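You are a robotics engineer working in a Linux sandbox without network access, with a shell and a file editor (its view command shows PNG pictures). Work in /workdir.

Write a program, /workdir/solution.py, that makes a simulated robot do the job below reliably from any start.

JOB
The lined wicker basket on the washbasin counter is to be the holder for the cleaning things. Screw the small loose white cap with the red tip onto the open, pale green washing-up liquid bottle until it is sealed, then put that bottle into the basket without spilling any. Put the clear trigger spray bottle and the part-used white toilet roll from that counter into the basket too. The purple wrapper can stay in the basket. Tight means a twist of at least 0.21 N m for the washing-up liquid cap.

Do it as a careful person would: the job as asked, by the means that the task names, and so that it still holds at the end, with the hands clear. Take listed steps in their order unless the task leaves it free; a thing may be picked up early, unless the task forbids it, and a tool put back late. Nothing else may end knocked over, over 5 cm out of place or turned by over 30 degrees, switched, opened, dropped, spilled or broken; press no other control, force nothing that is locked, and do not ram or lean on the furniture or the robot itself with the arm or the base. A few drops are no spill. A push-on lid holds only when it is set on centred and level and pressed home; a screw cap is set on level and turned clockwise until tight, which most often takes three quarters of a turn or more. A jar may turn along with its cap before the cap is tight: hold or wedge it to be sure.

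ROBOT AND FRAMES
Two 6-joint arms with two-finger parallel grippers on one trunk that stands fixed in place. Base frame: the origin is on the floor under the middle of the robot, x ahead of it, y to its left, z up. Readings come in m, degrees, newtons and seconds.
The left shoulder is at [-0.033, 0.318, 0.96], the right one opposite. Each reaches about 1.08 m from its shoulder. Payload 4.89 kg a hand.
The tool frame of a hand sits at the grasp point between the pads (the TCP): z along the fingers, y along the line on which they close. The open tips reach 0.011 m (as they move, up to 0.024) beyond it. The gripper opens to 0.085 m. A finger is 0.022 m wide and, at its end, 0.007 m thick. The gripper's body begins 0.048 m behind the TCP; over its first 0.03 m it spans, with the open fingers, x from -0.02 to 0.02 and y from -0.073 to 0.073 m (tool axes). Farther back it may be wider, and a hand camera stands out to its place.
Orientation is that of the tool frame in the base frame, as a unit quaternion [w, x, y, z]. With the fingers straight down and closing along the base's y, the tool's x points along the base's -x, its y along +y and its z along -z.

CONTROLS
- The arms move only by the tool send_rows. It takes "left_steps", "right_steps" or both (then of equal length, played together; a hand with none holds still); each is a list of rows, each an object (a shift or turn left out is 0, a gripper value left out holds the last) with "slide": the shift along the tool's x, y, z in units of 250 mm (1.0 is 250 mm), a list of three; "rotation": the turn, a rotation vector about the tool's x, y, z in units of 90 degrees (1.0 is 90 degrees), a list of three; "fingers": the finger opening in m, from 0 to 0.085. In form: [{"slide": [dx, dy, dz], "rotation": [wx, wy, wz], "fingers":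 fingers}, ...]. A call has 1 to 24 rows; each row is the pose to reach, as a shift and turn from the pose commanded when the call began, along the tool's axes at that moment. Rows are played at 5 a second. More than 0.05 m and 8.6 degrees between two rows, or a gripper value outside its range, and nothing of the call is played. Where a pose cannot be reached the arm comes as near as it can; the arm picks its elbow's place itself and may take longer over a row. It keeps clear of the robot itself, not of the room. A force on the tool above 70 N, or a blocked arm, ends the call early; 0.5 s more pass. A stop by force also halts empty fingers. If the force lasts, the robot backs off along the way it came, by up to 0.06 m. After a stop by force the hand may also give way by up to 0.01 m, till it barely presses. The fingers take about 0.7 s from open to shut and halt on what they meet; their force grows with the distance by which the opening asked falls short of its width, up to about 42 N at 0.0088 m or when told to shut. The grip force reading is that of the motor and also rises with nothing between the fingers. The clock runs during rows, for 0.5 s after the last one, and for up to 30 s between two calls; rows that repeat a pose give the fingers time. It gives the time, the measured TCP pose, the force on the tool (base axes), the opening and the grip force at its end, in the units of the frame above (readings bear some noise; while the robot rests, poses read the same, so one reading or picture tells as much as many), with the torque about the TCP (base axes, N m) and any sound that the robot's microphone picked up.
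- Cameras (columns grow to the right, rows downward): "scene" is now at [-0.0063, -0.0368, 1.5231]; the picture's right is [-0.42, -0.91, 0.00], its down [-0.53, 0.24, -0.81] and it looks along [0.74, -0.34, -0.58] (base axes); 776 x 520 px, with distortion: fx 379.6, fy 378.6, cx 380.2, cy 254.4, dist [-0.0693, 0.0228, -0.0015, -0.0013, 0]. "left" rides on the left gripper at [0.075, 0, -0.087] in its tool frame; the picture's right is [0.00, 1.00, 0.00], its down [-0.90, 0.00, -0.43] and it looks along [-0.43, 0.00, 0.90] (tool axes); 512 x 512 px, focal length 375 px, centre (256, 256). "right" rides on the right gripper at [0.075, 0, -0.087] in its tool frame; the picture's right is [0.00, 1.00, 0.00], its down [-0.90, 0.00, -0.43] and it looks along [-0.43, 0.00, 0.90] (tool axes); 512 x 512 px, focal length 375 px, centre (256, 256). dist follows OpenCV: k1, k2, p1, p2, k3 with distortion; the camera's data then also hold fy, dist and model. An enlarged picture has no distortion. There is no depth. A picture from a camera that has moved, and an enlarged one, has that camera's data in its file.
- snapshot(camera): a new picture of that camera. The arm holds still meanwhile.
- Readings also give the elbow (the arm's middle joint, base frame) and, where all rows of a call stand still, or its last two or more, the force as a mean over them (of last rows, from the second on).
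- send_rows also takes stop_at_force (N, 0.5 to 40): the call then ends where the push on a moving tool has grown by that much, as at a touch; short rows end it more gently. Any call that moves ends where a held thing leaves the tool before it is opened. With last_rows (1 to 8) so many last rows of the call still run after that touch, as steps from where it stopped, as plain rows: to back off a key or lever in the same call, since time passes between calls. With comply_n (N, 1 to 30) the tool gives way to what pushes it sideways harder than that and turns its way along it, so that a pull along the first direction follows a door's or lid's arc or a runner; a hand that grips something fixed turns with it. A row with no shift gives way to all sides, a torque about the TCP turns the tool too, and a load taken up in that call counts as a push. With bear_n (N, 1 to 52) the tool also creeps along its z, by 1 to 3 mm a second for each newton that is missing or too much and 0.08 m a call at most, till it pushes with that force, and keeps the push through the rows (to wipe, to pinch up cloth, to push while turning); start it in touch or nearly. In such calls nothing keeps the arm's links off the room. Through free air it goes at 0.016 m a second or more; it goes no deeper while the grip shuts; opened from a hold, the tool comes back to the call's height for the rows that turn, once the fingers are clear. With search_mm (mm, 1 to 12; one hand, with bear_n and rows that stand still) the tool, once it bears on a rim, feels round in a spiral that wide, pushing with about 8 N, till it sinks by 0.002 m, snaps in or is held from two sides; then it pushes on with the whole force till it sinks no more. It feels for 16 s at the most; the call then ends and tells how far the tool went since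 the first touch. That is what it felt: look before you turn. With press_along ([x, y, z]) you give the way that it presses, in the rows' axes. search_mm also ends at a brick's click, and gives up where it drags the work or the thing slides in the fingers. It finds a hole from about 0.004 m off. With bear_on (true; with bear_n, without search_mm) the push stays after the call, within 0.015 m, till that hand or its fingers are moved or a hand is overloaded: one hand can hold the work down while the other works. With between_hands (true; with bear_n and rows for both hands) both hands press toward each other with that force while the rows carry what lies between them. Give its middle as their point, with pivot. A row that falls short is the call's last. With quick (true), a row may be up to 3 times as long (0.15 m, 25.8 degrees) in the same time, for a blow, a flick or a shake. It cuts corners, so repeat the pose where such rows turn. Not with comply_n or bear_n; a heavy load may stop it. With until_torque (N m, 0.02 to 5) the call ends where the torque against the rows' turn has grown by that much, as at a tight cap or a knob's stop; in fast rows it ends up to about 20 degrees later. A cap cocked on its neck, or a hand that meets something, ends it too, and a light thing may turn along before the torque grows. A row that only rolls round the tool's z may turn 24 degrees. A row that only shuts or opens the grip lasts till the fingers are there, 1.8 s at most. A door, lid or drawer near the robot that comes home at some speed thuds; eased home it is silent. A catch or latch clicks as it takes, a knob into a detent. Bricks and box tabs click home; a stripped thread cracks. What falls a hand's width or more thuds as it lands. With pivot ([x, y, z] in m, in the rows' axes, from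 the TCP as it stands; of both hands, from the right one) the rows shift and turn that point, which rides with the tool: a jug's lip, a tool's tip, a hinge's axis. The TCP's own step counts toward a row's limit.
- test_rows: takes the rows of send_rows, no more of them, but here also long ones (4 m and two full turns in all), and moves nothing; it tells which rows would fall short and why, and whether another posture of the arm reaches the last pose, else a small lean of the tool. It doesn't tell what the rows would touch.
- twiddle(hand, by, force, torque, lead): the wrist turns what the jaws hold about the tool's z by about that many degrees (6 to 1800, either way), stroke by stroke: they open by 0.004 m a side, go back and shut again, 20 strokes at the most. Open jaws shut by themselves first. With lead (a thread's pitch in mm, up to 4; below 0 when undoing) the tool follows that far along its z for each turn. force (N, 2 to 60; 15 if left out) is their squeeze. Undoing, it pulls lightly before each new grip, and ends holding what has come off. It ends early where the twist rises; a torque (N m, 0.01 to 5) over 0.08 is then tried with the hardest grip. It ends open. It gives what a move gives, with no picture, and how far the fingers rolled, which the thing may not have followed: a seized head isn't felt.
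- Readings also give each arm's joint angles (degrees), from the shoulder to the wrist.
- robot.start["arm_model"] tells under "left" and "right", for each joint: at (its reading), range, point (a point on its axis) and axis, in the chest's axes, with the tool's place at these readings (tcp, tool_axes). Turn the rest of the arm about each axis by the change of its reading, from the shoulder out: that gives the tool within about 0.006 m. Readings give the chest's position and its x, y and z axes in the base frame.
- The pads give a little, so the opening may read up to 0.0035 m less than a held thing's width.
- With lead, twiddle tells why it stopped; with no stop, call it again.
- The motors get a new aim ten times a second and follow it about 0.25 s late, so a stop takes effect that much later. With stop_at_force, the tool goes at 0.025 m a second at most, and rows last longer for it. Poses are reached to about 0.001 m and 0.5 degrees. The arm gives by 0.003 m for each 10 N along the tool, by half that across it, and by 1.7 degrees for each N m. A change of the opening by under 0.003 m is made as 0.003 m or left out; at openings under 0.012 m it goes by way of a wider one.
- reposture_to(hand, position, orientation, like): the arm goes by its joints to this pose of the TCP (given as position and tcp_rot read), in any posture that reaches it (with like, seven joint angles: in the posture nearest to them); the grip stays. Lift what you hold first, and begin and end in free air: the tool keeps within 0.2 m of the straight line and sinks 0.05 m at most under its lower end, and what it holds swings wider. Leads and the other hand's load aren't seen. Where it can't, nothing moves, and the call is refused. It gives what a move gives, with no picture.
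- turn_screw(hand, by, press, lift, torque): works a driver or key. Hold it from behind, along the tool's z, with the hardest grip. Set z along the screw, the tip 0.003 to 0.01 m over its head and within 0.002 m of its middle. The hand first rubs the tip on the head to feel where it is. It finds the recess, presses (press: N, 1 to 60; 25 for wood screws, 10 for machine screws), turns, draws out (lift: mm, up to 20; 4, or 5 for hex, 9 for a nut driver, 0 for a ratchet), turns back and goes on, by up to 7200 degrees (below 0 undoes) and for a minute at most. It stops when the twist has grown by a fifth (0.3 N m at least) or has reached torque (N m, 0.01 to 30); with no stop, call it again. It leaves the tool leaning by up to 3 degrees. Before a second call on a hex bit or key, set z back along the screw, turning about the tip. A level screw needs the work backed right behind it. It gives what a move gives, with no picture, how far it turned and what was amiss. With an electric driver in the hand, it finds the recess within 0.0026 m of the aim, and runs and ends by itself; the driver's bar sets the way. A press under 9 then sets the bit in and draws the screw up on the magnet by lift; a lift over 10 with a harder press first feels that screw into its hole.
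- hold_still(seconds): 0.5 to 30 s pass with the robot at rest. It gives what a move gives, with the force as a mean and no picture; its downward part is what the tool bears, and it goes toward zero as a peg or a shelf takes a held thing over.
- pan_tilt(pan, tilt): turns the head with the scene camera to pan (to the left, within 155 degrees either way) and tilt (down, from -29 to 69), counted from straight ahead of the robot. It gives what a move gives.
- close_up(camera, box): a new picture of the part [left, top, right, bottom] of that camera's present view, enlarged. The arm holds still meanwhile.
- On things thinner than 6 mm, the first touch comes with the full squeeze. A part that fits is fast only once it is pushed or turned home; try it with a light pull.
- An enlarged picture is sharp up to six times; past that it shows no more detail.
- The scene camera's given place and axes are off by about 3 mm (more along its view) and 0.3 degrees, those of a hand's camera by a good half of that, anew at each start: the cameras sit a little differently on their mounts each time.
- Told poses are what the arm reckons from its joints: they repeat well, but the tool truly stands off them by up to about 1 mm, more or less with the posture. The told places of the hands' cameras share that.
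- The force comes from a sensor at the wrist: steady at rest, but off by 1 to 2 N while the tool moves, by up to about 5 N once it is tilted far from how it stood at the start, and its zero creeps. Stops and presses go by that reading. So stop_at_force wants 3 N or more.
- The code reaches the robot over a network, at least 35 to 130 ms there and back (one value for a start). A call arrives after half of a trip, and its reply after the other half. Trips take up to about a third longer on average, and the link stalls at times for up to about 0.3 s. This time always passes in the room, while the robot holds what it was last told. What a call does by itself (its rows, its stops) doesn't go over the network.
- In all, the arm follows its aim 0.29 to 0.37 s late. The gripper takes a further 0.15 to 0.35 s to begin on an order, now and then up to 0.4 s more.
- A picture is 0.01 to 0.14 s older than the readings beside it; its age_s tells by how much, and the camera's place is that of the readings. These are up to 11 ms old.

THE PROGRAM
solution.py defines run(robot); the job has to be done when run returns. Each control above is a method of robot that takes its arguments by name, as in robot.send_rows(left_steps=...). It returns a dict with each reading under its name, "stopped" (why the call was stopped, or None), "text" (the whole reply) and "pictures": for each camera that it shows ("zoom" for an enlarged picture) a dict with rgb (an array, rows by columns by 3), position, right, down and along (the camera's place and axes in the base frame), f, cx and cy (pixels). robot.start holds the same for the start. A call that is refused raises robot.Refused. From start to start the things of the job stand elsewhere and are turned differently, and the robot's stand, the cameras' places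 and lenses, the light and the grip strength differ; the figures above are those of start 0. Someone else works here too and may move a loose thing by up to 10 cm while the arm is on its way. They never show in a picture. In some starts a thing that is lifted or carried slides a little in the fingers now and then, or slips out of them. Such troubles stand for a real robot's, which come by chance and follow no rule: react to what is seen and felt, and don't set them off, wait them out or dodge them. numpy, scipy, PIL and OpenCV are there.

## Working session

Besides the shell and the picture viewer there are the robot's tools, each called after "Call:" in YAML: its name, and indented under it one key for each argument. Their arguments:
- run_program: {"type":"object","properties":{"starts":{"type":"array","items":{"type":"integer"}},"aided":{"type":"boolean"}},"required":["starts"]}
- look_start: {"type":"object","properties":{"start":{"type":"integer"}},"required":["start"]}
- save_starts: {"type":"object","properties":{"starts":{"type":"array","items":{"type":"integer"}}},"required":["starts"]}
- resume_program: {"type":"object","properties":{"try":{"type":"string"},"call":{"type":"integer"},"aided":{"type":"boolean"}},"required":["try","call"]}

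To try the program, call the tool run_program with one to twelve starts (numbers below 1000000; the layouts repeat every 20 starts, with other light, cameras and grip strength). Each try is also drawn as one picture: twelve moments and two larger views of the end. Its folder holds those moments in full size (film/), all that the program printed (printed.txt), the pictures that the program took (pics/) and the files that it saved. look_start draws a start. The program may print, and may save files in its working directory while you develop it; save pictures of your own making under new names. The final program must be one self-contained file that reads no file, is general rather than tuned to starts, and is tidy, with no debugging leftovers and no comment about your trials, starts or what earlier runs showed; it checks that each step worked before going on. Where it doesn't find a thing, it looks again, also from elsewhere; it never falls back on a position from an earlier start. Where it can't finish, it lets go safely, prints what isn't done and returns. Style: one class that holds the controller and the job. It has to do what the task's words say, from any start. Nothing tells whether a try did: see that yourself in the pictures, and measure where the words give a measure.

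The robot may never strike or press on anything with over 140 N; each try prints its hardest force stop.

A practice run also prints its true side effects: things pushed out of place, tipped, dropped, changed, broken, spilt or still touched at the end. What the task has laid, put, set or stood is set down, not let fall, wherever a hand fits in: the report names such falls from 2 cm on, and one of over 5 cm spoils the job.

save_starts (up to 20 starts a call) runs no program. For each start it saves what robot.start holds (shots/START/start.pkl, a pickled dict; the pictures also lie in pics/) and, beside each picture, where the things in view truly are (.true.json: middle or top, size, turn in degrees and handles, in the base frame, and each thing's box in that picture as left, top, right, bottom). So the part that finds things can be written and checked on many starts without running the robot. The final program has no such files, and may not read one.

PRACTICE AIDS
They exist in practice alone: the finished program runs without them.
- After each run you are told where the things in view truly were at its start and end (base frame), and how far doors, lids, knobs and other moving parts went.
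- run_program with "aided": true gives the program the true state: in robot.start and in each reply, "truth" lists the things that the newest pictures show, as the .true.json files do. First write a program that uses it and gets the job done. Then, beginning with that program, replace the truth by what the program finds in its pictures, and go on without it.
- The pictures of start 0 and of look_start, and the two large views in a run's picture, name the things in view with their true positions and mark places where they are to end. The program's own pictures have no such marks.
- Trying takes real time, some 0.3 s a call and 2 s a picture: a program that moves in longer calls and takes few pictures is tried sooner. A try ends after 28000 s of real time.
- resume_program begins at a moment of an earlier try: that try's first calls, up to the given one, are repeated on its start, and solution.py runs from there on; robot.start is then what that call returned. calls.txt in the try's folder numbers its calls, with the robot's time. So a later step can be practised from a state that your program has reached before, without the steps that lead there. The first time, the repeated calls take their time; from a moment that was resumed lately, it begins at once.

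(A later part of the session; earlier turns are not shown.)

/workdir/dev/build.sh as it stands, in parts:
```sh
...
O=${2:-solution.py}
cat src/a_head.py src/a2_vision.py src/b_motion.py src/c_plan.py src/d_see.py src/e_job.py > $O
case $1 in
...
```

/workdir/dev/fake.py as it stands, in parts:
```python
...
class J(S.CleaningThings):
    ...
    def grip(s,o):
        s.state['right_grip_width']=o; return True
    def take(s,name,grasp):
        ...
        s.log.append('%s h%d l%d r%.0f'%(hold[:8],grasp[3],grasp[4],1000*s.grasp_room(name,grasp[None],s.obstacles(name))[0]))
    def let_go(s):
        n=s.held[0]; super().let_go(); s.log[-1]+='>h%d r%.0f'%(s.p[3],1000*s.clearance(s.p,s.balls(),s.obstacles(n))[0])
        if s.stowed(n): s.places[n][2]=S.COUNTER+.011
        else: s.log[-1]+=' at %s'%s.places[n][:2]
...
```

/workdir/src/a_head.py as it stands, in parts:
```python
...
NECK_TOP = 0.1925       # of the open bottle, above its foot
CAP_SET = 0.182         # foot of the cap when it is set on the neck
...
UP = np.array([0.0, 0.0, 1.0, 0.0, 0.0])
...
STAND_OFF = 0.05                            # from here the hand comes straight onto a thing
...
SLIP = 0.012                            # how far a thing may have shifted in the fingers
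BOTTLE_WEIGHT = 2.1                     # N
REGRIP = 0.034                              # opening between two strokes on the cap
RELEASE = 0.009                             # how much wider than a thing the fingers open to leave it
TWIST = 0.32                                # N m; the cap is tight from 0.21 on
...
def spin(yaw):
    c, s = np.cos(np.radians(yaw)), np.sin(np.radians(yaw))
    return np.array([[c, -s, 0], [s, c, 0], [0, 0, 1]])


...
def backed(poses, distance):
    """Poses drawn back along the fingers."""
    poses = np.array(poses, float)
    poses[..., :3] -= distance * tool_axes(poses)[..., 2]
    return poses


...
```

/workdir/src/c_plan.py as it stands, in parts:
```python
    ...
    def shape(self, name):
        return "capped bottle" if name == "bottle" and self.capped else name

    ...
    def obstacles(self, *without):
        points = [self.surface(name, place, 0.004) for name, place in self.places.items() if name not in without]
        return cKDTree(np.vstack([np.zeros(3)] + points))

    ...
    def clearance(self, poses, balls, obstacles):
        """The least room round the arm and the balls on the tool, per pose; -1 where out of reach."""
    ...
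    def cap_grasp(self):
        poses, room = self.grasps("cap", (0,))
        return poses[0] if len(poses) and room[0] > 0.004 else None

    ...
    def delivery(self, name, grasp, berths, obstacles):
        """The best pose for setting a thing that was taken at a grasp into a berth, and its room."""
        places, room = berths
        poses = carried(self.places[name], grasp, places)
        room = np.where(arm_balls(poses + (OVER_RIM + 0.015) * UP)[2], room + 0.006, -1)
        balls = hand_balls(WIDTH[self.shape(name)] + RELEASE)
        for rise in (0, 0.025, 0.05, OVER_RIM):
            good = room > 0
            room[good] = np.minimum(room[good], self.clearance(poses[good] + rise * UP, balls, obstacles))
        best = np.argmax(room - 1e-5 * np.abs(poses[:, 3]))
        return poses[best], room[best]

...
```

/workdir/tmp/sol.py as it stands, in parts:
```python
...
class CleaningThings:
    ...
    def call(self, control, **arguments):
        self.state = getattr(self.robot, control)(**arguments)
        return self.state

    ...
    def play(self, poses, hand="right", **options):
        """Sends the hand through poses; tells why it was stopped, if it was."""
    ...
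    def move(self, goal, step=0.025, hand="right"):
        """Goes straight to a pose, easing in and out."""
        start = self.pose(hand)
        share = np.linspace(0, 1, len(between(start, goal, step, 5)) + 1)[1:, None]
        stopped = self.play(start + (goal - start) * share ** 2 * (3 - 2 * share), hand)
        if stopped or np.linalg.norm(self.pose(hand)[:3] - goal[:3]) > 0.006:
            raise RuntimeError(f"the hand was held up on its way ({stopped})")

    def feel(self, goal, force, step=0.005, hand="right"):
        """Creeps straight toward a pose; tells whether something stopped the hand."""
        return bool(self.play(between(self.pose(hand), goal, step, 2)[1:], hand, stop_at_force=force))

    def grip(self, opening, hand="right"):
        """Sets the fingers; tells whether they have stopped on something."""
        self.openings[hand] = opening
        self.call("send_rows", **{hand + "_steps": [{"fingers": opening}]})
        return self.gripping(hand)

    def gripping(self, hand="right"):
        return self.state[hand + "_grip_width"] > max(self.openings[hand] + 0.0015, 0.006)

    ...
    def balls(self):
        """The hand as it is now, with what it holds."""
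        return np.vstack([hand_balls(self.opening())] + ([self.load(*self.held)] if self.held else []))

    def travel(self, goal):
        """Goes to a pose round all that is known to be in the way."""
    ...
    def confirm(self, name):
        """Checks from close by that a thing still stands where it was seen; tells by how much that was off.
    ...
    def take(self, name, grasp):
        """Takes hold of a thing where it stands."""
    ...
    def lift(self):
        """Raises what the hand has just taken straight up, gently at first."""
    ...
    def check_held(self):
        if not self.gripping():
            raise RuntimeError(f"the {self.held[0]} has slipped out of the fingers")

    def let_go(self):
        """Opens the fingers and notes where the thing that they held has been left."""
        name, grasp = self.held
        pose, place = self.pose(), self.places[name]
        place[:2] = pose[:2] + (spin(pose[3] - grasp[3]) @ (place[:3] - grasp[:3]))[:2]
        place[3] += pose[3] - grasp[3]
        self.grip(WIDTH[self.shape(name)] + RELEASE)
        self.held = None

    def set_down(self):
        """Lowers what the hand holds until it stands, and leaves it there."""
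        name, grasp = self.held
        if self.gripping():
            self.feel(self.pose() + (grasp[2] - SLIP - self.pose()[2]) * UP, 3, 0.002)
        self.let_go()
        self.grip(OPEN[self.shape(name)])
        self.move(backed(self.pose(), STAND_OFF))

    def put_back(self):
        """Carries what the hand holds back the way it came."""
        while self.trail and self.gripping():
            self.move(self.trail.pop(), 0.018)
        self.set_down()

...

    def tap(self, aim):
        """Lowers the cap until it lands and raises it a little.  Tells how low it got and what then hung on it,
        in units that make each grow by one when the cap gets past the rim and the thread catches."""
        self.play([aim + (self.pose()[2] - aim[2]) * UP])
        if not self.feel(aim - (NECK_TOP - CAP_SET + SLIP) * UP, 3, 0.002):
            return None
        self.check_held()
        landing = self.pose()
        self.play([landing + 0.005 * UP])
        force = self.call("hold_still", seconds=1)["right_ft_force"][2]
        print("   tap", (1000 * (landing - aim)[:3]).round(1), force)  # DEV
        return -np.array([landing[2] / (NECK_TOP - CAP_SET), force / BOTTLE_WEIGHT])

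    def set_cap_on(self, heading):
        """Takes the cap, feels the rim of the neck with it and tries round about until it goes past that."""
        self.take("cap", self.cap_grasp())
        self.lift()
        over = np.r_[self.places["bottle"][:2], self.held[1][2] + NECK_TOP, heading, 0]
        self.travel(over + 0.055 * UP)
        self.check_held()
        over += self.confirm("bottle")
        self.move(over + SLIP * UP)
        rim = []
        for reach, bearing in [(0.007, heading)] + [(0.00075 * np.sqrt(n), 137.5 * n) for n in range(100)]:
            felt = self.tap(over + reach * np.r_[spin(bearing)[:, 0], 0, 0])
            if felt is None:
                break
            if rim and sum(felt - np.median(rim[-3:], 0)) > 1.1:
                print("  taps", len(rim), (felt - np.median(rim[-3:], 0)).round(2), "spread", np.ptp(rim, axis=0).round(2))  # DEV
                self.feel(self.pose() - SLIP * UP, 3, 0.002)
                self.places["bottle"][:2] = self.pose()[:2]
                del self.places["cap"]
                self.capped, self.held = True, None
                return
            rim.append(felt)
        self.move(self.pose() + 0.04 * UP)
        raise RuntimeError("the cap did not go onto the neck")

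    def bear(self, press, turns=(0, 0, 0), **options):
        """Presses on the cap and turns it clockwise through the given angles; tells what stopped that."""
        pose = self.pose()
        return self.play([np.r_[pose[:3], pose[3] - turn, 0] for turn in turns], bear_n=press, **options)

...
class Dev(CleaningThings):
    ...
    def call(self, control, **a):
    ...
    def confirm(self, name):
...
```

Call:
run_program:
  starts: [321,324,336,338,204,340,342,343,345,346,351,357]
  aided: true

```text
start 321: the program ran to its end; ended at 485 s after 234 calls; force stops 0; side effects: none; picture: runs/035_start321/film.png
truly, at the start (base frame, m): washing-up liquid bottle middle [0.87, -0.422, 0.944], turned -88.0 degrees; lined wicker basket middle [0.707, -0.226, 0.948], turned -180.0 degrees; glass cleaner spray middle [0.775, -0.445, 0.978], turned -105.0 degrees; part-used toilet roll middle [0.665, -0.4, 0.896], turned 137.0 degrees; heater cord middle [0.304, -0.848, 1.34]; dark teal towel middle [0.494, 0.342, 1.288], its own corners [[0.611, 0.316, 0.894], [0.387, 0.371, 0.885], [0.361, 0.341, 1.284], [0.593, 0.293, 1.274]], 7% lying open
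truly, at the end (base frame, m): washing-up liquid bottle middle [0.758, -0.183, 0.956], turned -10.0 degrees; lined wicker basket middle [0.707, -0.226, 0.948], turned -180.0 degrees; glass cleaner spray middle [0.753, -0.262, 0.99], turned 180.0 degrees; part-used toilet roll middle [0.657, -0.196, 0.909], turned -153.0 degrees; red spray trigger middle [0.793, -0.262, 1.08], turned to -0.0 degrees (shut 0.0, open 22.0); hot tap knob middle [0.826, -0.733, 1.096], turned to 0.0 degrees (shut 0.0, open 90.0); washing-up liquid cap middle [0.759, -0.181, 1.059], turned -46.0 degrees; dark teal towel middle [0.494, 0.342, 1.288], its own corners [[0.611, 0.316, 0.894], [0.387, 0.371, 0.885], [0.361, 0.341, 1.284], [0.593, 0.293, 1.274]], 7% lying open; purple toilet roll pack middle [0.712, -0.234, 0.867]; hand soap bottle middle [0.808, -0.835, 0.963], turned -149.0 degrees
truly, parts that move: red spray trigger turns from 0 (shut) to 22 (open) degrees: -0 at the start, -0 to -0 on the way, -0 at the end; blue tap lever turns from 0 (shut) to 90 (open) degrees: 0 at the start, 0 to 0 on the way, 0 at the end; hot tap knob turns from 0 (shut) to 90 (open) degrees: 0 at the start, 0 to 0 on the way, 0 at the end; hand soap pump slides from 0 (shut) to 12 (open) mm: -0 at the start, -0 to -0 on the way, -0 at the end
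  taps 3 [0.9  0.76] spread [0.03 0.1 ]
Trouble: the bottle is no longer where it was
Done.

start 324: the program ran to its end; ended at 380 s after 177 calls; force stops 0; side effects: none; picture: runs/035_start324/film.png
truly, at the start (base frame, m): washing-up liquid bottle middle [0.792, -0.35, 0.944], turned 15.0 degrees; lined wicker basket middle [0.664, -0.183, 0.948], turned -180.0 degrees; glass cleaner spray middle [0.758, -0.443, 0.978], turned -166.0 degrees; part-used toilet roll middle [0.648, -0.411, 0.896], turned -180.0 degrees; dark teal towel middle [0.494, 0.343, 1.288], its own corners [[0.611, 0.316, 0.894], [0.387, 0.372, 0.885], [0.362, 0.341, 1.284], [0.593, 0.292, 1.274]], 7% lying open; heater cord middle [0.304, -0.848, 1.34]
truly, at the end (base frame, m): washing-up liquid bottle middle [0.715, -0.144, 0.956], turned 169.0 degrees; lined wicker basket middle [0.664, -0.183, 0.948], turned -180.0 degrees; glass cleaner spray middle [0.713, -0.222, 0.99], turned 180.0 degrees; part-used toilet roll middle [0.618, -0.152, 0.909], turned -103.0 degrees; washing-up liquid cap middle [0.716, -0.143, 1.059], turned 89.0 degrees; dark teal towel middle [0.494, 0.343, 1.288], its own corners [[0.611, 0.316, 0.894], [0.387, 0.372, 0.885], [0.362, 0.341, 1.284], [0.593, 0.292, 1.274]], 7% lying open; purple toilet roll pack middle [0.668, -0.192, 0.866]
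truly, parts that move: red spray trigger turns from 0 (shut) to 22 (open) degrees: -0 at the start, -0 to -0 on the way, -0 at the end; blue tap lever turns from 0 (shut) to 90 (open) degrees: 0 at the start, 0 to 0 on the way, 0 at the end; hot tap knob turns from 0 (shut) to 90 (open) degrees: 0 at the start, 0 to 0 on the way, 0 at the end; hand soap pump slides from 0 (shut) to 12 (open) mm: -0 at the start, -0 to -0 on the way, -0 at the end
  taps 2 [0.91 1.38] spread [0.01 0.1 ]
Done.

start 336: the program ran to its end; ended at 375 s after 174 calls; force stops 0; side effects: none; picture: runs/035_start336/film.png
truly, at the start (base frame, m): washing-up liquid bottle middle [0.816, -0.377, 0.944], turned -130.0 degrees; lined wicker basket middle [0.701, -0.205, 0.948], turned -170.0 degrees; glass cleaner spray middle [0.758, -0.443, 0.978], turned -166.0 degrees; part-used toilet roll middle [0.626, -0.383, 0.896], turned -117.0 degrees; dark teal towel middle [0.494, 0.342, 1.288], its own corners [[0.611, 0.316, 0.894], [0.387, 0.372, 0.885], [0.362, 0.341, 1.284], [0.593, 0.292, 1.274]], 7% lying open; heater cord middle [0.304, -0.848, 1.34]
truly, at the end (base frame, m): washing-up liquid bottle middle [0.743, -0.159, 0.956], turned -1.0 degrees; lined wicker basket middle [0.701, -0.205, 0.948], turned -170.0 degrees; glass cleaner spray middle [0.755, -0.234, 0.99], turned -169.0 degrees; part-used toilet roll middle [0.645, -0.186, 0.909], turned -40.0 degrees; hot tap knob middle [0.826, -0.733, 1.096], turned to 0.0 degrees (shut 0.0, open 90.0); red spray trigger middle [0.794, -0.228, 1.08], turned to -0.0 degrees (shut 0.0, open 22.0); dark teal towel middle [0.494, 0.342, 1.288], its own corners [[0.611, 0.316, 0.894], [0.387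, 0.372, 0.885], [0.362, 0.341, 1.284], [0.593, 0.292, 1.274]], 7% lying open; washing-up liquid cap middle [0.744, -0.157, 1.059], turned -154.0 degrees; hand soap pump middle [0.803, -0.828, 1.039], slid to -0.0 (shut 0.0, open 0.012); purple toilet roll pack middle [0.708, -0.212, 0.867]
truly, parts that move: red spray trigger turns from 0 (shut) to 22 (open) degrees: -0 at the start, -0 to -0 on the way, -0 at the end; blue tap lever turns from 0 (shut) to 90 (open) degrees: 0 at the start, 0 to 0 on the way, 0 at the end; hot tap knob turns from 0 (shut) to 90 (open) degrees: 0 at the start, 0 to 0 on the way, 0 at the end; hand soap pump slides from 0 (shut) to 12 (open) mm: -0 at the start, -0 to -0 on the way, -0 at the end
  taps 1 [0.91 1.24] spread [0. 0.]
Done.

start 338: the program ran to its end; ended at 383 s after 182 calls; force stops 0; side effects: none; picture: runs/035_start338/film.png
truly, at the start (base frame, m): washing-up liquid bottle middle [0.816, -0.377, 0.944], turned -130.0 degrees; lined wicker basket middle [0.707, -0.226, 0.948], turned 180.0 degrees; glass cleaner spray middle [0.758, -0.443, 0.978], turned -166.0 degrees; part-used toilet roll middle [0.636, -0.404, 0.896], turned 137.0 degrees; dark teal towel middle [0.494, 0.342, 1.288], its own corners [[0.612, 0.316, 0.894], [0.388, 0.371, 0.885], [0.362, 0.341, 1.284], [0.593, 0.292, 1.274]], 7% lying open
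truly, at the end (base frame, m): washing-up liquid bottle middle [0.758, -0.182, 0.956], turned -12.0 degrees; lined wicker basket middle [0.707, -0.226, 0.948], turned 180.0 degrees; glass cleaner spray middle [0.756, -0.263, 0.99], turned 180.0 degrees; part-used toilet roll middle [0.658, -0.194, 0.909], turned -157.0 degrees; red spray trigger middle [0.796, -0.264, 1.079], turned to -0.0 degrees (shut 0.0, open 22.0); hot tap knob middle [0.826, -0.733, 1.096], turned to 0.0 degrees (shut 0.0, open 90.0); washing-up liquid cap middle [0.759, -0.179, 1.059], turned 27.0 degrees; dark teal towel middle [0.494, 0.342, 1.288], its own corners [[0.612, 0.316, 0.894], [0.388, 0.371, 0.885], [0.362, 0.341, 1.284], [0.593, 0.292, 1.274]], 7% lying open; hand soap pump middle [0.803, -0.828, 1.039], slid to -0.0 (shut 0.0, open 0.012); purple toilet roll pack middle [0.712, -0.236, 0.867]
truly, parts that move: red spray trigger turns from 0 (shut) to 22 (open) degrees: -0 at the start, -0 to -0 on the way, -0 at the end; blue tap lever turns from 0 (shut) to 90 (open) degrees: 0 at the start, 0 to 0 on the way, 0 at the end; hot tap knob turns from 0 (shut) to 90 (open) degrees: 0 at the start, 0 to 0 on the way, 0 at the end; hand soap pump slides from 0 (shut) to 12 (open) mm: -0 at the start, -0 to -0 on the way, -0 at the end
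  taps 5 [0.94 1.  ] spread [0.05 0.29]
Done.

start 204: the program ran to its end; ended at 378 s after 176 calls; force stops 0; side effects: roll used was dropped, not set down; part-used toilet roll was let fall 13 cm into its place; picture: runs/035_start204/film.png
truly, at the start (base frame, m): washing-up liquid bottle middle [0.792, -0.35, 0.944], turned 15.0 degrees; lined wicker basket middle [0.664, -0.183, 0.948], turned -180.0 degrees; glass cleaner spray middle [0.758, -0.443, 0.978], turned -166.0 degrees; part-used toilet roll middle [0.648, -0.411, 0.896], turned -180.0 degrees; dark teal towel middle [0.494, 0.343, 1.288], its own corners [[0.611, 0.316, 0.894], [0.387, 0.372, 0.885], [0.362, 0.341, 1.284], [0.593, 0.292, 1.274]], 7% lying open; red spray trigger middle [0.796, -0.433, 1.068], turned to -0.0 degrees (shut 0.0, open 22.0)
truly, at the end (base frame, m): washing-up liquid bottle middle [0.715, -0.139, 0.956], turned 5.0 degrees; lined wicker basket middle [0.664, -0.183, 0.948], turned -180.0 degrees; glass cleaner spray middle [0.714, -0.217, 0.99], turned -179.0 degrees; part-used toilet roll middle [0.617, -0.146, 0.908], turned -92.0 degrees; washing-up liquid cap middle [0.716, -0.136, 1.059], turned -68.0 degrees; dark teal towel middle [0.494, 0.343, 1.288], its own corners [[0.611, 0.316, 0.894], [0.387, 0.372, 0.885], [0.362, 0.341, 1.284], [0.593, 0.292, 1.274]], 7% lying open; purple toilet roll pack middle [0.671, -0.19, 0.866]
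truly, parts that move: red spray trigger turns from 0 (shut) to 22 (open) degrees: -0 at the start, -0 to -0 on the way, -0 at the end; blue tap lever turns from 0 (shut) to 90 (open) degrees: 0 at the start, 0 to 0 on the way, 0 at the end; hot tap knob turns from 0 (shut) to 90 (open) degrees: 0 at the start, 0 to 0 on the way, 0 at the end; hand soap pump slides from 0 (shut) to 12 (open) mm: -0 at the start, -0 to -0 on the way, -0 at the end
  taps 2 [0.89 0.71] spread [0.  0.1]
NOTE heard: thud 349.6 [ 0.534 -0.241  1.329  0.067 22.486]
Done.

start 340: the program ran to its end; ended at 345 s after 167 calls; force stops 0; side effects: none; picture: runs/035_start340/film.png
truly, at the start (base frame, m): washing-up liquid bottle middle [0.816, -0.377, 0.944], turned -130.0 degrees; lined wicker basket middle [0.707, -0.226, 0.948], turned 180.0 degrees; glass cleaner spray middle [0.768, -0.481, 0.978], turned 5.0 degrees; part-used toilet roll middle [0.667, -0.372, 0.896], turned -179.0 degrees; dark teal towel middle [0.494, 0.342, 1.288], its own corners [[0.611, 0.316, 0.894], [0.387, 0.372, 0.885], [0.362, 0.341, 1.284], [0.593, 0.292, 1.274]], 7% lying open
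truly, at the end (base frame, m): washing-up liquid bottle middle [0.757, -0.189, 0.956], turned -177.0 degrees; lined wicker basket middle [0.707, -0.226, 0.948], turned 180.0 degrees; glass cleaner spray middle [0.741, -0.26, 0.99], turned 8.0 degrees; part-used toilet roll middle [0.652, -0.196, 0.909], turned 137.0 degrees; red spray trigger middle [0.703, -0.266, 1.08], turned to -0.0 degrees (shut 0.0, open 22.0); hot tap knob middle [0.826, -0.733, 1.096], turned to 0.0 degrees (shut 0.0, open 90.0); washing-up liquid cap middle [0.758, -0.188, 1.059], turned -68.0 degrees; dark teal towel middle [0.494, 0.342, 1.288], its own corners [[0.611, 0.316, 0.894], [0.387, 0.372, 0.885], [0.362, 0.341, 1.284], [0.593, 0.292, 1.274]], 7% lying open; hand soap pump middle [0.803, -0.828, 1.039], slid to -0.0 (shut 0.0, open 0.012); purple toilet roll pack middle [0.707, -0.235, 0.868]
truly, parts that move: red spray trigger turns from 0 (shut) to 22 (open) degrees: -0 at the start, -0 to -0 on the way, -0 at the end; hot tap knob turns from 0 (shut) to 90 (open) degrees: 0 at the start, 0 to 0 on the way, 0 at the end; hand soap pump slides from 0 (shut) to 12 (open) mm: -0 at the start, -0 to -0 on the way, -0 at the end
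  taps 2 [0.9  0.81] spread [0.   0.29]
Done.

start 342: the program ran to its end; ended at 627 s after 332 calls; force stops 0; side effects: none; picture: runs/035_start342/film.png
truly, at the start (base frame, m): washing-up liquid bottle middle [0.867, -0.455, 0.944], turned 71.0 degrees; lined wicker basket middle [0.737, -0.201, 0.948], turned -169.0 degrees; glass cleaner spray middle [0.758, -0.443, 0.978], turned -166.0 degrees; part-used toilet roll middle [0.63, -0.374, 0.896], turned -81.0 degrees; heater cord middle [0.304, -0.848, 1.34]; dark teal towel middle [0.494, 0.343, 1.288], its own corners [[0.611, 0.316, 0.894], [0.387, 0.372, 0.885], [0.362, 0.341, 1.284], [0.593, 0.292, 1.274]], 7% lying open
truly, at the end (base frame, m): washing-up liquid bottle middle [0.78, -0.154, 0.956], turned 179.0 degrees; lined wicker basket middle [0.737, -0.201, 0.948], turned -169.0 degrees; glass cleaner spray middle [0.793, -0.229, 0.99], turned -169.0 degrees; part-used toilet roll middle [0.682, -0.181, 0.909], turned 33.0 degrees; washing-up liquid cap middle [0.78, -0.152, 1.059], turned 118.0 degrees; dark teal towel middle [0.494, 0.343, 1.288], its own corners [[0.611, 0.316, 0.894], [0.387, 0.372, 0.885], [0.362, 0.341, 1.284], [0.593, 0.292, 1.274]], 7% lying open; purple toilet roll pack middle [0.744, -0.209, 0.867]
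truly, parts that move: red spray trigger turns from 0 (shut) to 22 (open) degrees: -0 at the start, -0 to -0 on the way, -0 at the end; blue tap lever turns from 0 (shut) to 90 (open) degrees: 0 at the start, 0 to 0 on the way, 0 at the end; hot tap knob turns from 0 (shut) to 90 (open) degrees: 0 at the start, 0 to 0 on the way, 0 at the end; hand soap pump slides from 0 (shut) to 12 (open) mm: -0 at the start, -0 to -0 on the way, -0 at the end
  taps 20 [0.89 1.  ] spread [0.05 0.86]
Trouble: the fingers missed the roll
Done.

start 343: the program ran to its end; ended at 398 s after 200 calls; force stops 0; side effects: none; picture: runs/035_start343/film.png
truly, at the start (base frame, m): washing-up liquid bottle middle [0.817, -0.377, 0.944], turned -130.0 degrees; lined wicker basket middle [0.76, -0.189, 0.948], turned -5.0 degrees; glass cleaner spray middle [0.753, -0.473, 0.978], turned -8.0 degrees; part-used toilet roll middle [0.653, -0.366, 0.896], turned 124.0 degrees; dark teal towel middle [0.494, 0.343, 1.288], its own corners [[0.61, 0.317, 0.894], [0.386, 0.372, 0.886], [0.362, 0.341, 1.283], [0.593, 0.292, 1.274]], 7% lying open; heater cord middle [0.304, -0.848, 1.34]; red spray trigger middle [0.713, -0.467, 1.068], turned to -0.0 degrees (shut 0.0, open 22.0)
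truly, at the end (base frame, m): washing-up liquid bottle middle [0.809, -0.156, 0.955], turned -15.0 degrees; lined wicker basket middle [0.76, -0.189, 0.948], turned -5.0 degrees; glass cleaner spray middle [0.788, -0.231, 0.99], turned 2.0 degrees; part-used toilet roll middle [0.711, -0.153, 0.908], turned -174.0 degrees; red spray trigger middle [0.748, -0.234, 1.08], turned to -0.0 degrees (shut 0.0, open 22.0); washing-up liquid cap middle [0.809, -0.156, 1.058], turned 89.0 degrees; dark teal towel middle [0.494, 0.343, 1.288], its own corners [[0.61, 0.317, 0.894], [0.386, 0.372, 0.886], [0.362, 0.341, 1.283], [0.593, 0.292, 1.274]], 7% lying open; purple toilet roll pack middle [0.776, -0.178, 0.873]
truly, parts that move: red spray trigger turns from 0 (shut) to 22 (open) degrees: -0 at the start, -0 to -0 on the way, -0 at the end; blue tap lever turns from 0 (shut) to 90 (open) degrees: 0 at the start, 0 to 0 on the way, 0 at the end; hot tap knob turns from 0 (shut) to 90 (open) degrees: 0 at the start, 0 to 0 on the way, 0 at the end
  taps 3 [0.91 0.76] spread [0.91 0.19]
Trouble: the hand was held up on its way (stopped in row 6 (right hand): the held thing left the tool; the commanded pose is now the measured one)
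Done.

start 345: the program ran to its end; ended at 363 s after 168 calls; force stops 0; side effects: none; picture: runs/035_start345/film.png
truly, at the start (base frame, m): washing-up liquid bottle middle [0.817, -0.377, 0.944], turned -130.0 degrees; lined wicker basket middle [0.707, -0.226, 0.948], turned -180.0 degrees; glass cleaner spray middle [0.758, -0.443, 0.978], turned -166.0 degrees; part-used toilet roll middle [0.626, -0.375, 0.896], turned 96.0 degrees; heater cord middle [0.304, -0.848, 1.34]; dark teal towel middle [0.494, 0.343, 1.288], its own corners [[0.611, 0.316, 0.894], [0.387, 0.372, 0.885], [0.362, 0.341, 1.284], [0.593, 0.292, 1.274]], 7% lying open
truly, at the end (base frame, m): washing-up liquid bottle middle [0.752, -0.183, 0.956], turned -9.0 degrees; lined wicker basket middle [0.707, -0.226, 0.948], turned 180.0 degrees; glass cleaner spray middle [0.755, -0.261, 0.99], turned 179.0 degrees; part-used toilet roll middle [0.648, -0.198, 0.909], turned 64.0 degrees; hot tap knob middle [0.826, -0.733, 1.096], turned to 0.0 degrees (shut 0.0, open 90.0); washing-up liquid cap middle [0.753, -0.181, 1.059], turned -170.0 degrees; dark teal towel middle [0.494, 0.343, 1.288], its own corners [[0.611, 0.316, 0.894], [0.387, 0.372, 0.885], [0.362, 0.341, 1.284], [0.593, 0.292, 1.274]], 7% lying open; hand soap pump middle [0.804, -0.828, 1.039], slid to -0.0 (shut 0.0, open 0.012); purple toilet roll pack middle [0.71, -0.237, 0.867]; hand soap bottle middle [0.808, -0.835, 0.963], turned -149.0 degrees
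truly, parts that move: red spray trigger turns from 0 (shut) to 22 (open) degrees: -0 at the start, -0 to -0 on the way, -0 at the end; blue tap lever turns from 0 (shut) to 90 (open) degrees: 0 at the start, 0 to 0 on the way, 0 at the end; hot tap knob turns from 0 (shut) to 90 (open) degrees: 0 at the start, 0 to 0 on the way, 0 at the end; hand soap pump slides from 0 (shut) to 12 (open) mm: -0 at the start, -0 to -0 on the way, -0 at the end
  taps 1 [0.9 0.9] spread [0. 0.]
Done.

start 346: the program ran to its end; ended at 521 s after 243 calls; force stops 0; side effects: none; picture: runs/035_start346/film.png
truly, at the start (base frame, m): washing-up liquid bottle middle [0.862, -0.453, 0.944], turned 92.0 degrees; lined wicker basket middle [0.722, -0.206, 0.948], turned -13.0 degrees; glass cleaner spray middle [0.758, -0.443, 0.978], turned -166.0 degrees; part-used toilet roll middle [0.624, -0.398, 0.896], turned 116.0 degrees; dark teal towel middle [0.494, 0.342, 1.288], its own corners [[0.611, 0.316, 0.894], [0.387, 0.371, 0.885], [0.362, 0.341, 1.284], [0.593, 0.292, 1.274]], 7% lying open
truly, at the end (base frame, m): washing-up liquid bottle middle [0.778, -0.177, 0.955], turned 157.0 degrees; lined wicker basket middle [0.722, -0.206, 0.948], turned -13.0 degrees; glass cleaner spray middle [0.759, -0.251, 0.99], turned 168.0 degrees; part-used toilet roll middle [0.679, -0.162, 0.908], turned 172.0 degrees; red spray trigger middle [0.797, -0.261, 1.08], turned to -0.0 degrees (shut 0.0, open 22.0); hot tap knob middle [0.826, -0.733, 1.096], turned to 0.0 degrees (shut 0.0, open 90.0); dark teal towel middle [0.494, 0.342, 1.288], its own corners [[0.611, 0.316, 0.894], [0.387, 0.371, 0.885], [0.362, 0.341, 1.284], [0.593, 0.292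, 1.274]], 7% lying open; washing-up liquid cap middle [0.778, -0.177, 1.058], turned -13.0 degrees; hand soap pump middle [0.803, -0.828, 1.039], slid to -0.0 (shut 0.0, open 0.012); purple toilet roll pack middle [0.743, -0.198, 0.883]; hand soap bottle middle [0.808, -0.836, 0.963], turned -149.0 degrees
truly, parts that move: red spray trigger turns from 0 (shut) to 22 (open) degrees: -0 at the start, -0 to -0 on the way, -0 at the end; blue tap lever turns from 0 (shut) to 90 (open) degrees: 0 at the start, 0 to 0 on the way, 0 at the end; hot tap knob turns from 0 (shut) to 90 (open) degrees: 0 at the start, 0 to 0 on the way, 0 at the end; hand soap pump slides from 0 (shut) to 12 (open) mm: -0 at the start, -0 to -0 on the way, -0 at the end
  taps 1 [0.87 0.9 ] spread [0. 0.]
Trouble: the fingers missed the roll
Done.

start 351: the program ran to its end; ended at 414 s after 199 calls; force stops 0; side effects: none; picture: runs/035_start351/film.png
truly, at the start (base frame, m): washing-up liquid bottle middle [0.839, -0.349, 0.944], turned -89.0 degrees; lined wicker basket middle [0.729, -0.202, 0.948], turned -179.0 degrees; glass cleaner spray middle [0.818, -0.473, 0.978], turned -162.0 degrees; part-used toilet roll middle [0.697, -0.465, 0.896], turned 68.0 degrees; dark teal towel middle [0.494, 0.343, 1.288], its own corners [[0.611, 0.316, 0.894], [0.387, 0.372, 0.885], [0.361, 0.341, 1.284], [0.593, 0.292, 1.274]], 7% lying open; heater cord middle [0.304, -0.848, 1.34]
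truly, at the end (base frame, m): washing-up liquid bottle middle [0.776, -0.166, 0.956], turned -9.0 degrees; lined wicker basket middle [0.729, -0.202, 0.948], turned -179.0 degrees; glass cleaner spray middle [0.779, -0.237, 0.99], turned -179.0 degrees; part-used toilet roll middle [0.677, -0.175, 0.908], turned 137.0 degrees; hot tap knob middle [0.826, -0.733, 1.096], turned to 0.0 degrees (shut 0.0, open 90.0); dark teal towel middle [0.494, 0.343, 1.288], its own corners [[0.611, 0.316, 0.894], [0.387, 0.372, 0.885], [0.361, 0.341, 1.284], [0.593, 0.292, 1.274]], 7% lying open; washing-up liquid cap middle [0.777, -0.165, 1.059], turned 81.0 degrees; hand soap bottle middle [0.808, -0.835, 0.963], turned -149.0 degrees
truly, parts that move: red spray trigger turns from 0 (shut) to 22 (open) degrees: -0 at the start, -0 to -0 on the way, -0 at the end; blue tap lever turns from 0 (shut) to 90 (open) degrees: 0 at the start, 0 to 0 on the way, 0 at the end; hot tap knob turns from 0 (shut) to 90 (open) degrees: 0 at the start, 0 to 0 on the way, 0 at the end; hand soap pump slides from 0 (shut) to 12 (open) mm: -0 at the start, -0 to -0 on the way, -0 at the end
  taps 4 [0.87 1.  ] spread [0.01 0.33]
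Done.

start 357: the program ran to its end; ended at 356 s after 170 calls; force stops 0; side effects: none; picture: runs/035_start357/film.png
truly, at the start (base frame, m): washing-up liquid bottle middle [0.817, -0.377, 0.944], turned -130.0 degrees; lined wicker basket middle [0.711, -0.2, 0.948], turned -89.0 degrees; glass cleaner spray middle [0.758, -0.443, 0.978], turned -166.0 degrees; part-used toilet roll middle [0.623, -0.399, 0.896], turned -16.0 degrees; dark teal towel middle [0.494, 0.343, 1.288], its own corners [[0.611, 0.316, 0.894], [0.387, 0.372, 0.885], [0.362, 0.341, 1.284], [0.593, 0.292, 1.274]], 7% lying open; heater cord middle [0.304, -0.848, 1.34]
truly, at the end (base frame, m): washing-up liquid bottle middle [0.749, -0.245, 0.955], turned -91.0 degrees; lined wicker basket middle [0.711, -0.2, 0.948], turned -89.0 degrees; glass cleaner spray middle [0.675, -0.234, 0.99], turned -81.0 degrees; part-used toilet roll middle [0.738, -0.146, 0.908], turned -37.0 degrees; hot tap knob middle [0.826, -0.733, 1.096], turned to 0.0 degrees (shut 0.0, open 90.0); washing-up liquid cap middle [0.749, -0.245, 1.058], turned -61.0 degrees; red spray trigger middle [0.668, -0.195, 1.08], turned to -0.0 degrees (shut 0.0, open 22.0); dark teal towel middle [0.494, 0.343, 1.288], its own corners [[0.611, 0.316, 0.894], [0.387, 0.372, 0.885], [0.362, 0.341, 1.284], [0.593, 0.292, 1.274]], 7% lying open; hand soap pump middle [0.804, -0.828, 1.039], slid to -0.0 (shut 0.0, open 0.012); purple toilet roll pack middle [0.726, -0.216, 0.877]
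truly, parts that move: red spray trigger turns from 0 (shut) to 22 (open) degrees: -0 at the start, -0 to -0 on the way, -0 at the end; blue tap lever turns from 0 (shut) to 90 (open) degrees: 0 at the start, 0 to 0 on the way, 0 at the end; hot tap knob turns from 0 (shut) to 90 (open) degrees: 0 at the start, 0 to 0 on the way, 0 at the end; hand soap pump slides from 0 (shut) to 12 (open) mm: -0 at the start, -0 to -0 on the way, -0 at the end
  taps 1 [0.86 0.9 ] spread [0. 0.]
Done.
```

```bash
cd /workdir && sed -n '/grasp roll/,$p' runs/035_start204/full.txt | cut -c1-190 | head -32; echo; for s in 342 346; do grep -B8 -A14 "missed the roll" runs/035_start$s/full.txt | grep -v "^     \. send_rows.* 0\.03[0-9]* 0\.[0-9] $" | grep "roll\|send_rows" | cut -c1-170 | head -9; echo; done; grep "   tap " runs/035_start343/full.txt; grep -B3 -A1 "Trouble:" runs/035_start343/full.txt | cut -c1-170
```

```text
  grasp roll [ 0.6493 -0.437   0.9557  0.      0.    ]
     . send_rows 309.1 [ 0.6802 -0.5004  1.2102 54.8702 30.024 ] [-1.3, -0.6, -0.2] [0.1, -0.14, -0.02] 0.0345 0.0 
     . send_rows 312.7 [ 0.6487 -0.4368  1.0054  0.0002  0.2292] [-0.3, 0.0, 0.1] [-0.01, -0.05, 0.02] 0.0345 0.1 
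   confirm:roll roll m0.86 [ 0.649 -0.41 ] err 0.8 1.0 y-0
     . send_rows 314.1 [ 0.6498 -0.4369  1.0008  0.0007 -0.3438] [-0.5, -0.1, 0.9] [0.03, -0.08, 0.01] 0.0345 0.0 
     . send_rows 316.9 [ 0.6492 -0.4369  0.9554  0.0005  0.2292] [-0.4, -0.2, 0.3] [0.02, -0.04, 0.02] 0.0345 0.1 
     . send_rows 319.3 [ 0.6492 -0.4369  0.9554  0.0002  0.2292] [-0.5, -0.4, 0.4] [0.04, -0.05, 0.02] 0.0127 25.5 
  took roll 319.3 0.0127 25.5 [-0.5, -0.4, 0.4]
     . send_rows 320.8 [ 0.6488 -0.4381  0.9759  0.0002  0.2292] [-0.3, -0.5, -0.6] [0.04, -0.04, 0.0] 0.0132 15.3 
     . send_rows 324.0 [ 0.6493 -0.4359  1.1696  0.0002  0.2292] [-0.6, 0.0, -0.8] [0.0, -0.07, 0.02] 0.0132 16.2 
  lifted 0.214 0.0132 16.2 [-0.6, 0.0, -0.8]
  goal 0.0072 [ 0.6409 -0.1603  0.9664 74.0002  0.2292]
     . send_rows 329.2 [ 0.6402 -0.1602  1.1812 74.1522  0.0914] [-0.5, -0.6, 0.1] [0.09, -0.08, 0.01] 0.0132 16.4 
     . send_rows 334.8 [ 0.6409 -0.1605  1.0628 74.1522  0.0914] [-0.7, -0.2, 0.3] [0.03, -0.11, 0.02] 0.0132 15.8 
     . send_rows 339.8 [ 0.6411 -0.16    0.9674 73.7397  0.0917] [0.3, -0.4, 2.3] [0.03, 0.03, 0.0] 0.0132 16.0 stopped in row 22 (right hand): the force on the tool changed by as mu
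  down [ 0.0002  0.0003  0.001  -0.2605 -0.1375] [0.3, -0.4, 2.3] 0.0132
     . send_rows 341.2 [ 0.6409 -0.1601  0.9674 73.7398  0.1604] [-0.3, -0.8, 0.0] [0.1, -0.03, 0.01] 0.0232 0.0 
     . send_rows 343.8 [ 0.6407 -0.1603  1.0271 73.7397  0.0917] [-0.6, -0.7, -0.5] [0.1, -0.1, 0.0] 0.0232 0.0 
     . send_rows 345.4 [ 0.6408 -0.1603  1.0871 73.7397  0.0917] [-0.5, -0.2, -1.2] [0.02, -0.07, 0.0] 0.0232 0.1 
NOTE heard: thud 349.6 [ 0.534 -0.241  1.329  0.067 22.486]
     . send_rows 349.6 [ 0.5342 -0.2414  1.3287  0.067  22.4856] [-0.9, -0.4, -0.7] [0.07, -0.11, 0.03] 0.0232 0.0 
     . send_rows 352.4 [ 0.684  -0.4005  1.2817  0.1209  6.4234] [-1.2, -0.2, -0.4] [0.03, -0.15, 0.03] 0.0232 0.1 
     . send_rows 355.1 [  0.6051  -0.2917   1.1791 -21.8053  38.5672] [-1.9, -1.0, -1.3] [0.09, -0.28, 0.19] 0.0232 0.1 
     . send_rows 357.3 [ 0.5534 -0.4099  1.137  -0.1068 42.5603] [-1.8, 0.0, -0.6] [0.03, -0.17, 0.04] 0.0232 0.0 
     . send_rows 359.7 [ 0.5915 -0.5076  1.157  26.9208 42.2085] [-2.0, 0.1, 0.1] [0.01, -0.14, -0.06] 0.0232 0.3 
     . send_rows 362.2 [ 0.6798 -0.5003  1.2096 55.0476 30.1638] [-1.0, 0.1, -0.3] [0.02, -0.1, -0.04] 0.0232 0.0 
   survey29 basket m0.42 [ 0.666 -0.183] err 1.5 0.3 y2
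   survey29 roll m0.21 [ 0.721 -0.127] err 104.5 19.0 y0
   survey29 bottle m0.33 [ 0.719 -0.136] err 4.3 3.0 y-5
   survey29 spray m0.26 [ 0.717 -0.216] err 3.0 0.6 y-1
     . send_rows 373.0 [ 0.6432 -0.495   1.2381 15.0796 16.6854] [-0.7, -0.4, 0.5] [0.06, -0.04, 0.04] 0.0232 0.2 
     . send_rows 375.3 [ 0.6605 -0.3401  1.1998 -0.2294  0.1151] [-0.7, -0.5, -0.3] [0.06, -0.09, 0.02] 0.0232 0.0 

   confirm:roll roll m0.65 [ 0.631 -0.374] err 1.2 -0.3 y0
     . send_rows 521.0 [ 0.6319 -0.4021  0.9555  0.3438  0.001 ] [1.0, 0.3, 0.6] [-0.01, 0.16, 0.02] 0.0076 0.1 
Trouble: the fingers missed the roll
   survey43 roll m0.69 [ 0.698 -0.358] err 2.0 0.5 y0
  grasp roll [  0.6804  -0.3796   0.9557 -40.       0.    ]

   confirm:roll roll m0.80 [ 0.624 -0.397] err -0.5 1.2 y-0
     . send_rows 435.9 [ 0.6247 -0.4242  0.9557 -0.3431  0.3431] [0.1, 0.0, 0.1] [-0.01, 0.01, 0.02] 0.0071 0.0 
Trouble: the fingers missed the roll
   survey43 roll m0.73 [ 0.679 -0.455] err 1.5 2.1 y0
  grasp roll [ 0.6785 -0.4824  0.9557  0.      0.    ]

   tap [ 0.1 -0.5 -0.4] -0.4
   tap [ 0.   0.  -0.5] -0.5
   tap [  0.3  -0.6 -10. ] -0.1
   tap [  0.2  -0.4 -10.1] -2.0
  took bottle 147.8 0.0248 31.6 [0.2, 0.7, -0.6]
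     . send_rows 149.2 [  0.8081  -0.367    1.0723 -60.3562  29.8058] [0.0, 0.4, -2.9] [-0.02, 0.0, 0.03] 0.0248 31.8 
     . send_rows 150.9 [  0.8088  -0.3666   1.1523 -60.2115  30.0324] [-0.1, 0.6, -1.3] [-0.09, -0.04, 0.04] 0.0 26.1 stopped in row 6 (right hand): the held thing left t
Trouble: the hand was held up on its way (stopped in row 6 (right hand): the held thing left the tool; the commanded pose is now the measured one)
Trouble at 150.9 [  0.809  -0.367   1.152 -60.212  30.032]
```

```bash
cd /workdir && for f in runs/035*/full.txt; do echo -n "$(echo $f | cut -c15-17) "; grep -A0 "  down" $f | tail -1 | cut -c1-110; done; grep -h "took roll" runs/035*/full.txt | awk '{printf "%s/%s  ", $4,$5}'; echo; grep -h "survey.* roll m" runs/035_start204/full.txt | tail -3; grep -B3 "no longer" runs/035_start321/full.txt | cut -c1-150; grep -A12 "no longer" runs/035_start321/full.txt | grep "bottle m"
```

```text
204   down [ 0.0002  0.0003  0.001  -0.2605 -0.1375] [0.3, -0.4, 2.3] 0.0132
321   down [ 0.0001 -0.      0.002   0.1711 -0.1807] [-0.5, 0.0, 2.0] 0.0132
324   down [-0.      0.0001  0.004  -0.1571 -0.02  ] [0.5, -0.1, 1.1] 0.0128
336   down [0.0002 0.0001 0.0008 0.1624 0.1881] [0.1, 0.2, 1.8] 0.0131
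338   down [-0.0003 -0.0006  0.0064  0.0913 -0.1792] [-0.4, -0.6, 1.6] 0.0123
340   down [ 0.0004 -0.0002  0.0002  0.0854 -0.039 ] [-0.3, -0.9, 1.0] 0.0137
342   down [0.0004 0.0006 0.0007 0.0633 0.3624] [-0.4, 0.2, 2.5] 0.0137
343   down [ 0.0003 -0.0002  0.0007  0.1519 -0.0849] [-0.3, -0.2, 2.7] 0.0132
345   down [ 0.0006 -0.0003  0.0011  0.1158  0.0075] [-0.2, -0.4, 0.6] 0.0136
346   down [ 0.0004 -0.0002  0.0004 -0.0305  0.1287] [0.0, -1.1, 1.8] 0.0131
351   down [-0.0003  0.0006  0.0008 -0.0117  0.1285] [-0.2, -0.2, 1.7] 0.0132
357   down [-0.0005 -0.0001  0.0003 -0.0018 -0.1319] [-0.2, -0.5, 0.9] 0.0131
0.0127/25.5  0.0136/16.3  0.0128/20.2  0.0131/19.4  0.0123/34.5  0.0137/14.0  0.0137/12.7  0.0132/32.2  0.0136/20.2  0.0131/22.8  0.0137/18.7  0.0131/15.3  
   survey22 roll m0.81 [ 0.649 -0.409] err 1.3 1.5 y-0
   survey29 roll m0.21 [ 0.721 -0.127] err 104.5 19.0 y0
   survey29 roll m0.33 [ 0.618 -0.142] err 0.5 3.8 y0
     . send_rows 252.0 [  0.7878  -0.4258   1.1551 -10.1519  29.7559] [0.0, -0.4, 2.1] [0.11, 0.16, 0.03] 0.04 0.1 
     . send_rows 253.5 [  0.7875  -0.4259   1.0937 -10.0996  30.2483] [0.8, -0.5, 0.8] [0.12, 0.19, 0.04] 0.0396 0.1 
   confirm:bottle bottle m0.16 [ 0.824 -0.431] err 2.2 1.7 y2
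Trouble: the bottle is no longer where it was
   survey29 bottle m0.39 [ 0.821 -0.431] err -1.0 2.0 y2
```

```bash
cd /workdir && grep "   tap " runs/035_start342/full.txt | awk '{printf "%s ", $NF}'; echo; python - <<'EOF'
def sub(f,a,b,n=1):
    s=open(f).read(); assert s.count(a)==n,(f,a,s.count(a)); open(f,'w').write(s.replace(a,b))
def span(f,a,b,new):
    s=open(f).read(); i=s.index(a); j=s.index(b,i); open(f,'w').write(s[:i]+new+s[j:])
H='src/a_head.py'; E='src/e_job.py'; C='src/c_plan.py'
sub(H,'RELEASE = 0.009                         # how much wider than a thing the fingers open to leave it','RELEASE = 0.038                         # opening for leaving a thing')
sub(C,'WIDTH[self.shape(name)] + RELEASE','RELEASE')
span(E,'    def let_go','    def put_back','''    def let_go(self, away):
        """Opens the fingers, draws them away and makes sure that nothing has come along with them.
        Notes where the thing that they held has been left."""
        name, grasp = self.held
        pose, place = self.pose(), self.places[name]
        place[:2] = pose[:2] + (spin(pose[3] - grasp[3]) @ (place[:3] - grasp[:3]))[:2]
        place[3] += pose[3] - grasp[3]
        self.held = None
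        for opening in (RELEASE, RELEASE + 0.006, RELEASE + 0.012):
            self.grip(opening)
            self.move(away, 0.008)
            if not self.grip(0):
                break
            print("NOTE came along", name, self.opening())  # DEV
            self.feel(pose, 3)
        self.grip(RELEASE)

    def set_down(self):
        """Lowers what the hand holds until it stands, and leaves it there."""
        if self.gripping():
            self.feel(self.pose() + (self.held[1][2] - SLIP - self.pose()[2]) * UP, 3, 0.002)
        self.let_go(backed(self.pose(), STAND_OFF + SLIP))

''')
sub(E,'''        self.let_go()
        self.move(self.pose() + 0.06 * UP, 0.008)
''','''        self.let_go(self.pose() + (STAND_OFF + SLIP) * UP)
''')
span(E,'    def tap(','    def bear(','''    def tap(self, aim):
        """Lowers the cap until it lands and raises it a little.  Tells how low it got and what then hung on it,
        in units that make each grow by one when the cap gets past the rim and the thread catches."""
        self.play([aim + (self.pose()[2] - aim[2]) * UP])
        if not self.feel(aim - (NECK_TOP - CAP_SET + SLIP) * UP, 3, 0.002):
            self.move(aim + STAND_OFF * UP)
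            raise RuntimeError("the cap has not met the neck")
        self.check_held()
        landing = self.pose()
        self.play([landing + 0.005 * UP])
        force = self.call("hold_still", seconds=1)["right_ft_force"][2]
        print("   tap", (1000 * (landing - aim)[:3]).round(1), force)  # DEV
        return -np.array([landing[2] / (NECK_TOP - CAP_SET), force / BOTTLE_WEIGHT])

    def seat_cap(self, over):
        """Feels the rim of the neck with the cap, then tries round about; tells whether it has gone on.
        The cap may shift in the fingers, so the depth alone does not show that."""
        rim = [self.tap(over + 0.007 * np.r_[spin(over[3])[:, 0], 0, 0])]
        for spot in range(100):
            aim = over + 0.00075 * np.sqrt(spot) * np.r_[spin(137.5 * spot)[:, 0], 0, 0]
            for _ in range(4):
                felt = self.tap(aim)
                depth, weight = felt - np.median(rim[-3:], 0)
                if weight > 0.5 and depth + weight > 1.1:
                    print("  taps", spot + 1, round(depth, 2), round(weight, 2), "spread", np.ptp(rim, axis=0).round(2))  # DEV
                    return True
                if depth + weight < 0.55:
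                    break
            else:
                rim.clear()
            rim.append(felt)
        return False

    def set_cap_on(self, heading):
        self.take("cap", self.cap_grasp())
        self.lift()
        over = np.r_[self.places["bottle"][:2], self.held[1][2] + NECK_TOP, heading, 0]
        self.travel(over + 0.055 * UP)
        self.check_held()
        over += self.confirm("bottle")
        self.move(over + SLIP * UP)
        if not self.seat_cap(over):
            self.move(over + STAND_OFF * UP)
            raise RuntimeError("the cap does not go onto the neck")
        self.feel(self.pose() - SLIP * UP, 3, 0.002)
        self.places["bottle"][:2] = self.pose()[:2]
        del self.places["cap"]
        self.capped, self.held = True, None

''')
F='dev/fake.py'
sub(F,'''    def let_go(s):
        n=s.held[0]; super().let_go(); s.log[-1]+='>h%d r%.0f'%(s.p[3],1000*s.clearance(s.p,s.balls(),s.obstacles(n))[0])''','''    def let_go(s,away):
        n=s.held[0]; p=s.p.copy(); super().let_go(away); s.log[-1]+='>h%d r%.0f'%(p[3],1000*s.clearance(p,s.balls(),s.obstacles(n))[0])''')
sub(F,"s.state['right_grip_width']=o; return True","s.state['right_grip_width']=o; return False")
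EOF
dev/build.sh dev tmp/sol.py && (python dev/fake.py 0 3 4 5 7 8 & python dev/fake.py 10 15 16 17 18 19; wait) 2>&1 | sed 's/^\([0-9]* [0-9]*s [A-Z]*\).*| roll/\1 roll/'
```

```text
0.4 -0.3 1.3 0.4 0.6 -0.2 1.0 0.6 0.1 1.5 0.7 0.7 0.9 0.7 -0.2 0.9 0.9 1.2 0.7 0.3 -1.4 
0 8s OK roll h40 l5 r16 up21>h-1 r7 
10 8s OK roll h0 l5 r18 up21>h0 r7 
3 7s OK roll h0 l0 r25 up22>h67 r7 
15 9s OK roll h0 l0 r25 up22>h80 r7 
4 9s OK roll h0 l0 r25 up22>h72 r7 
16 9s OK roll h0 l5 r25 up21>h11 r7 
5 8s OK roll h30 l5 r18 up21>h-2 r7 
17 7s OK roll h0 l0 r25 up22>h-20 r8 
18 8s OK roll h0 l0 r25 up22>h71 r7 
7 10s OK roll h0 l0 r25 up22>h75 r7 
8 8s OK roll h0 l5 r25 up21>h4 r7 
19 9s OK roll h0 l5 r25 up21>h1 r7 Traceback (most recent call last):
  File "<stdin>", line 6, in <module>
  File "<stdin>", line 2, in sub
AssertionError: ('src/a_head.py', 'RELEASE = 0.009                         # how much wider than a thing the fingers open to leave it', 0)
```

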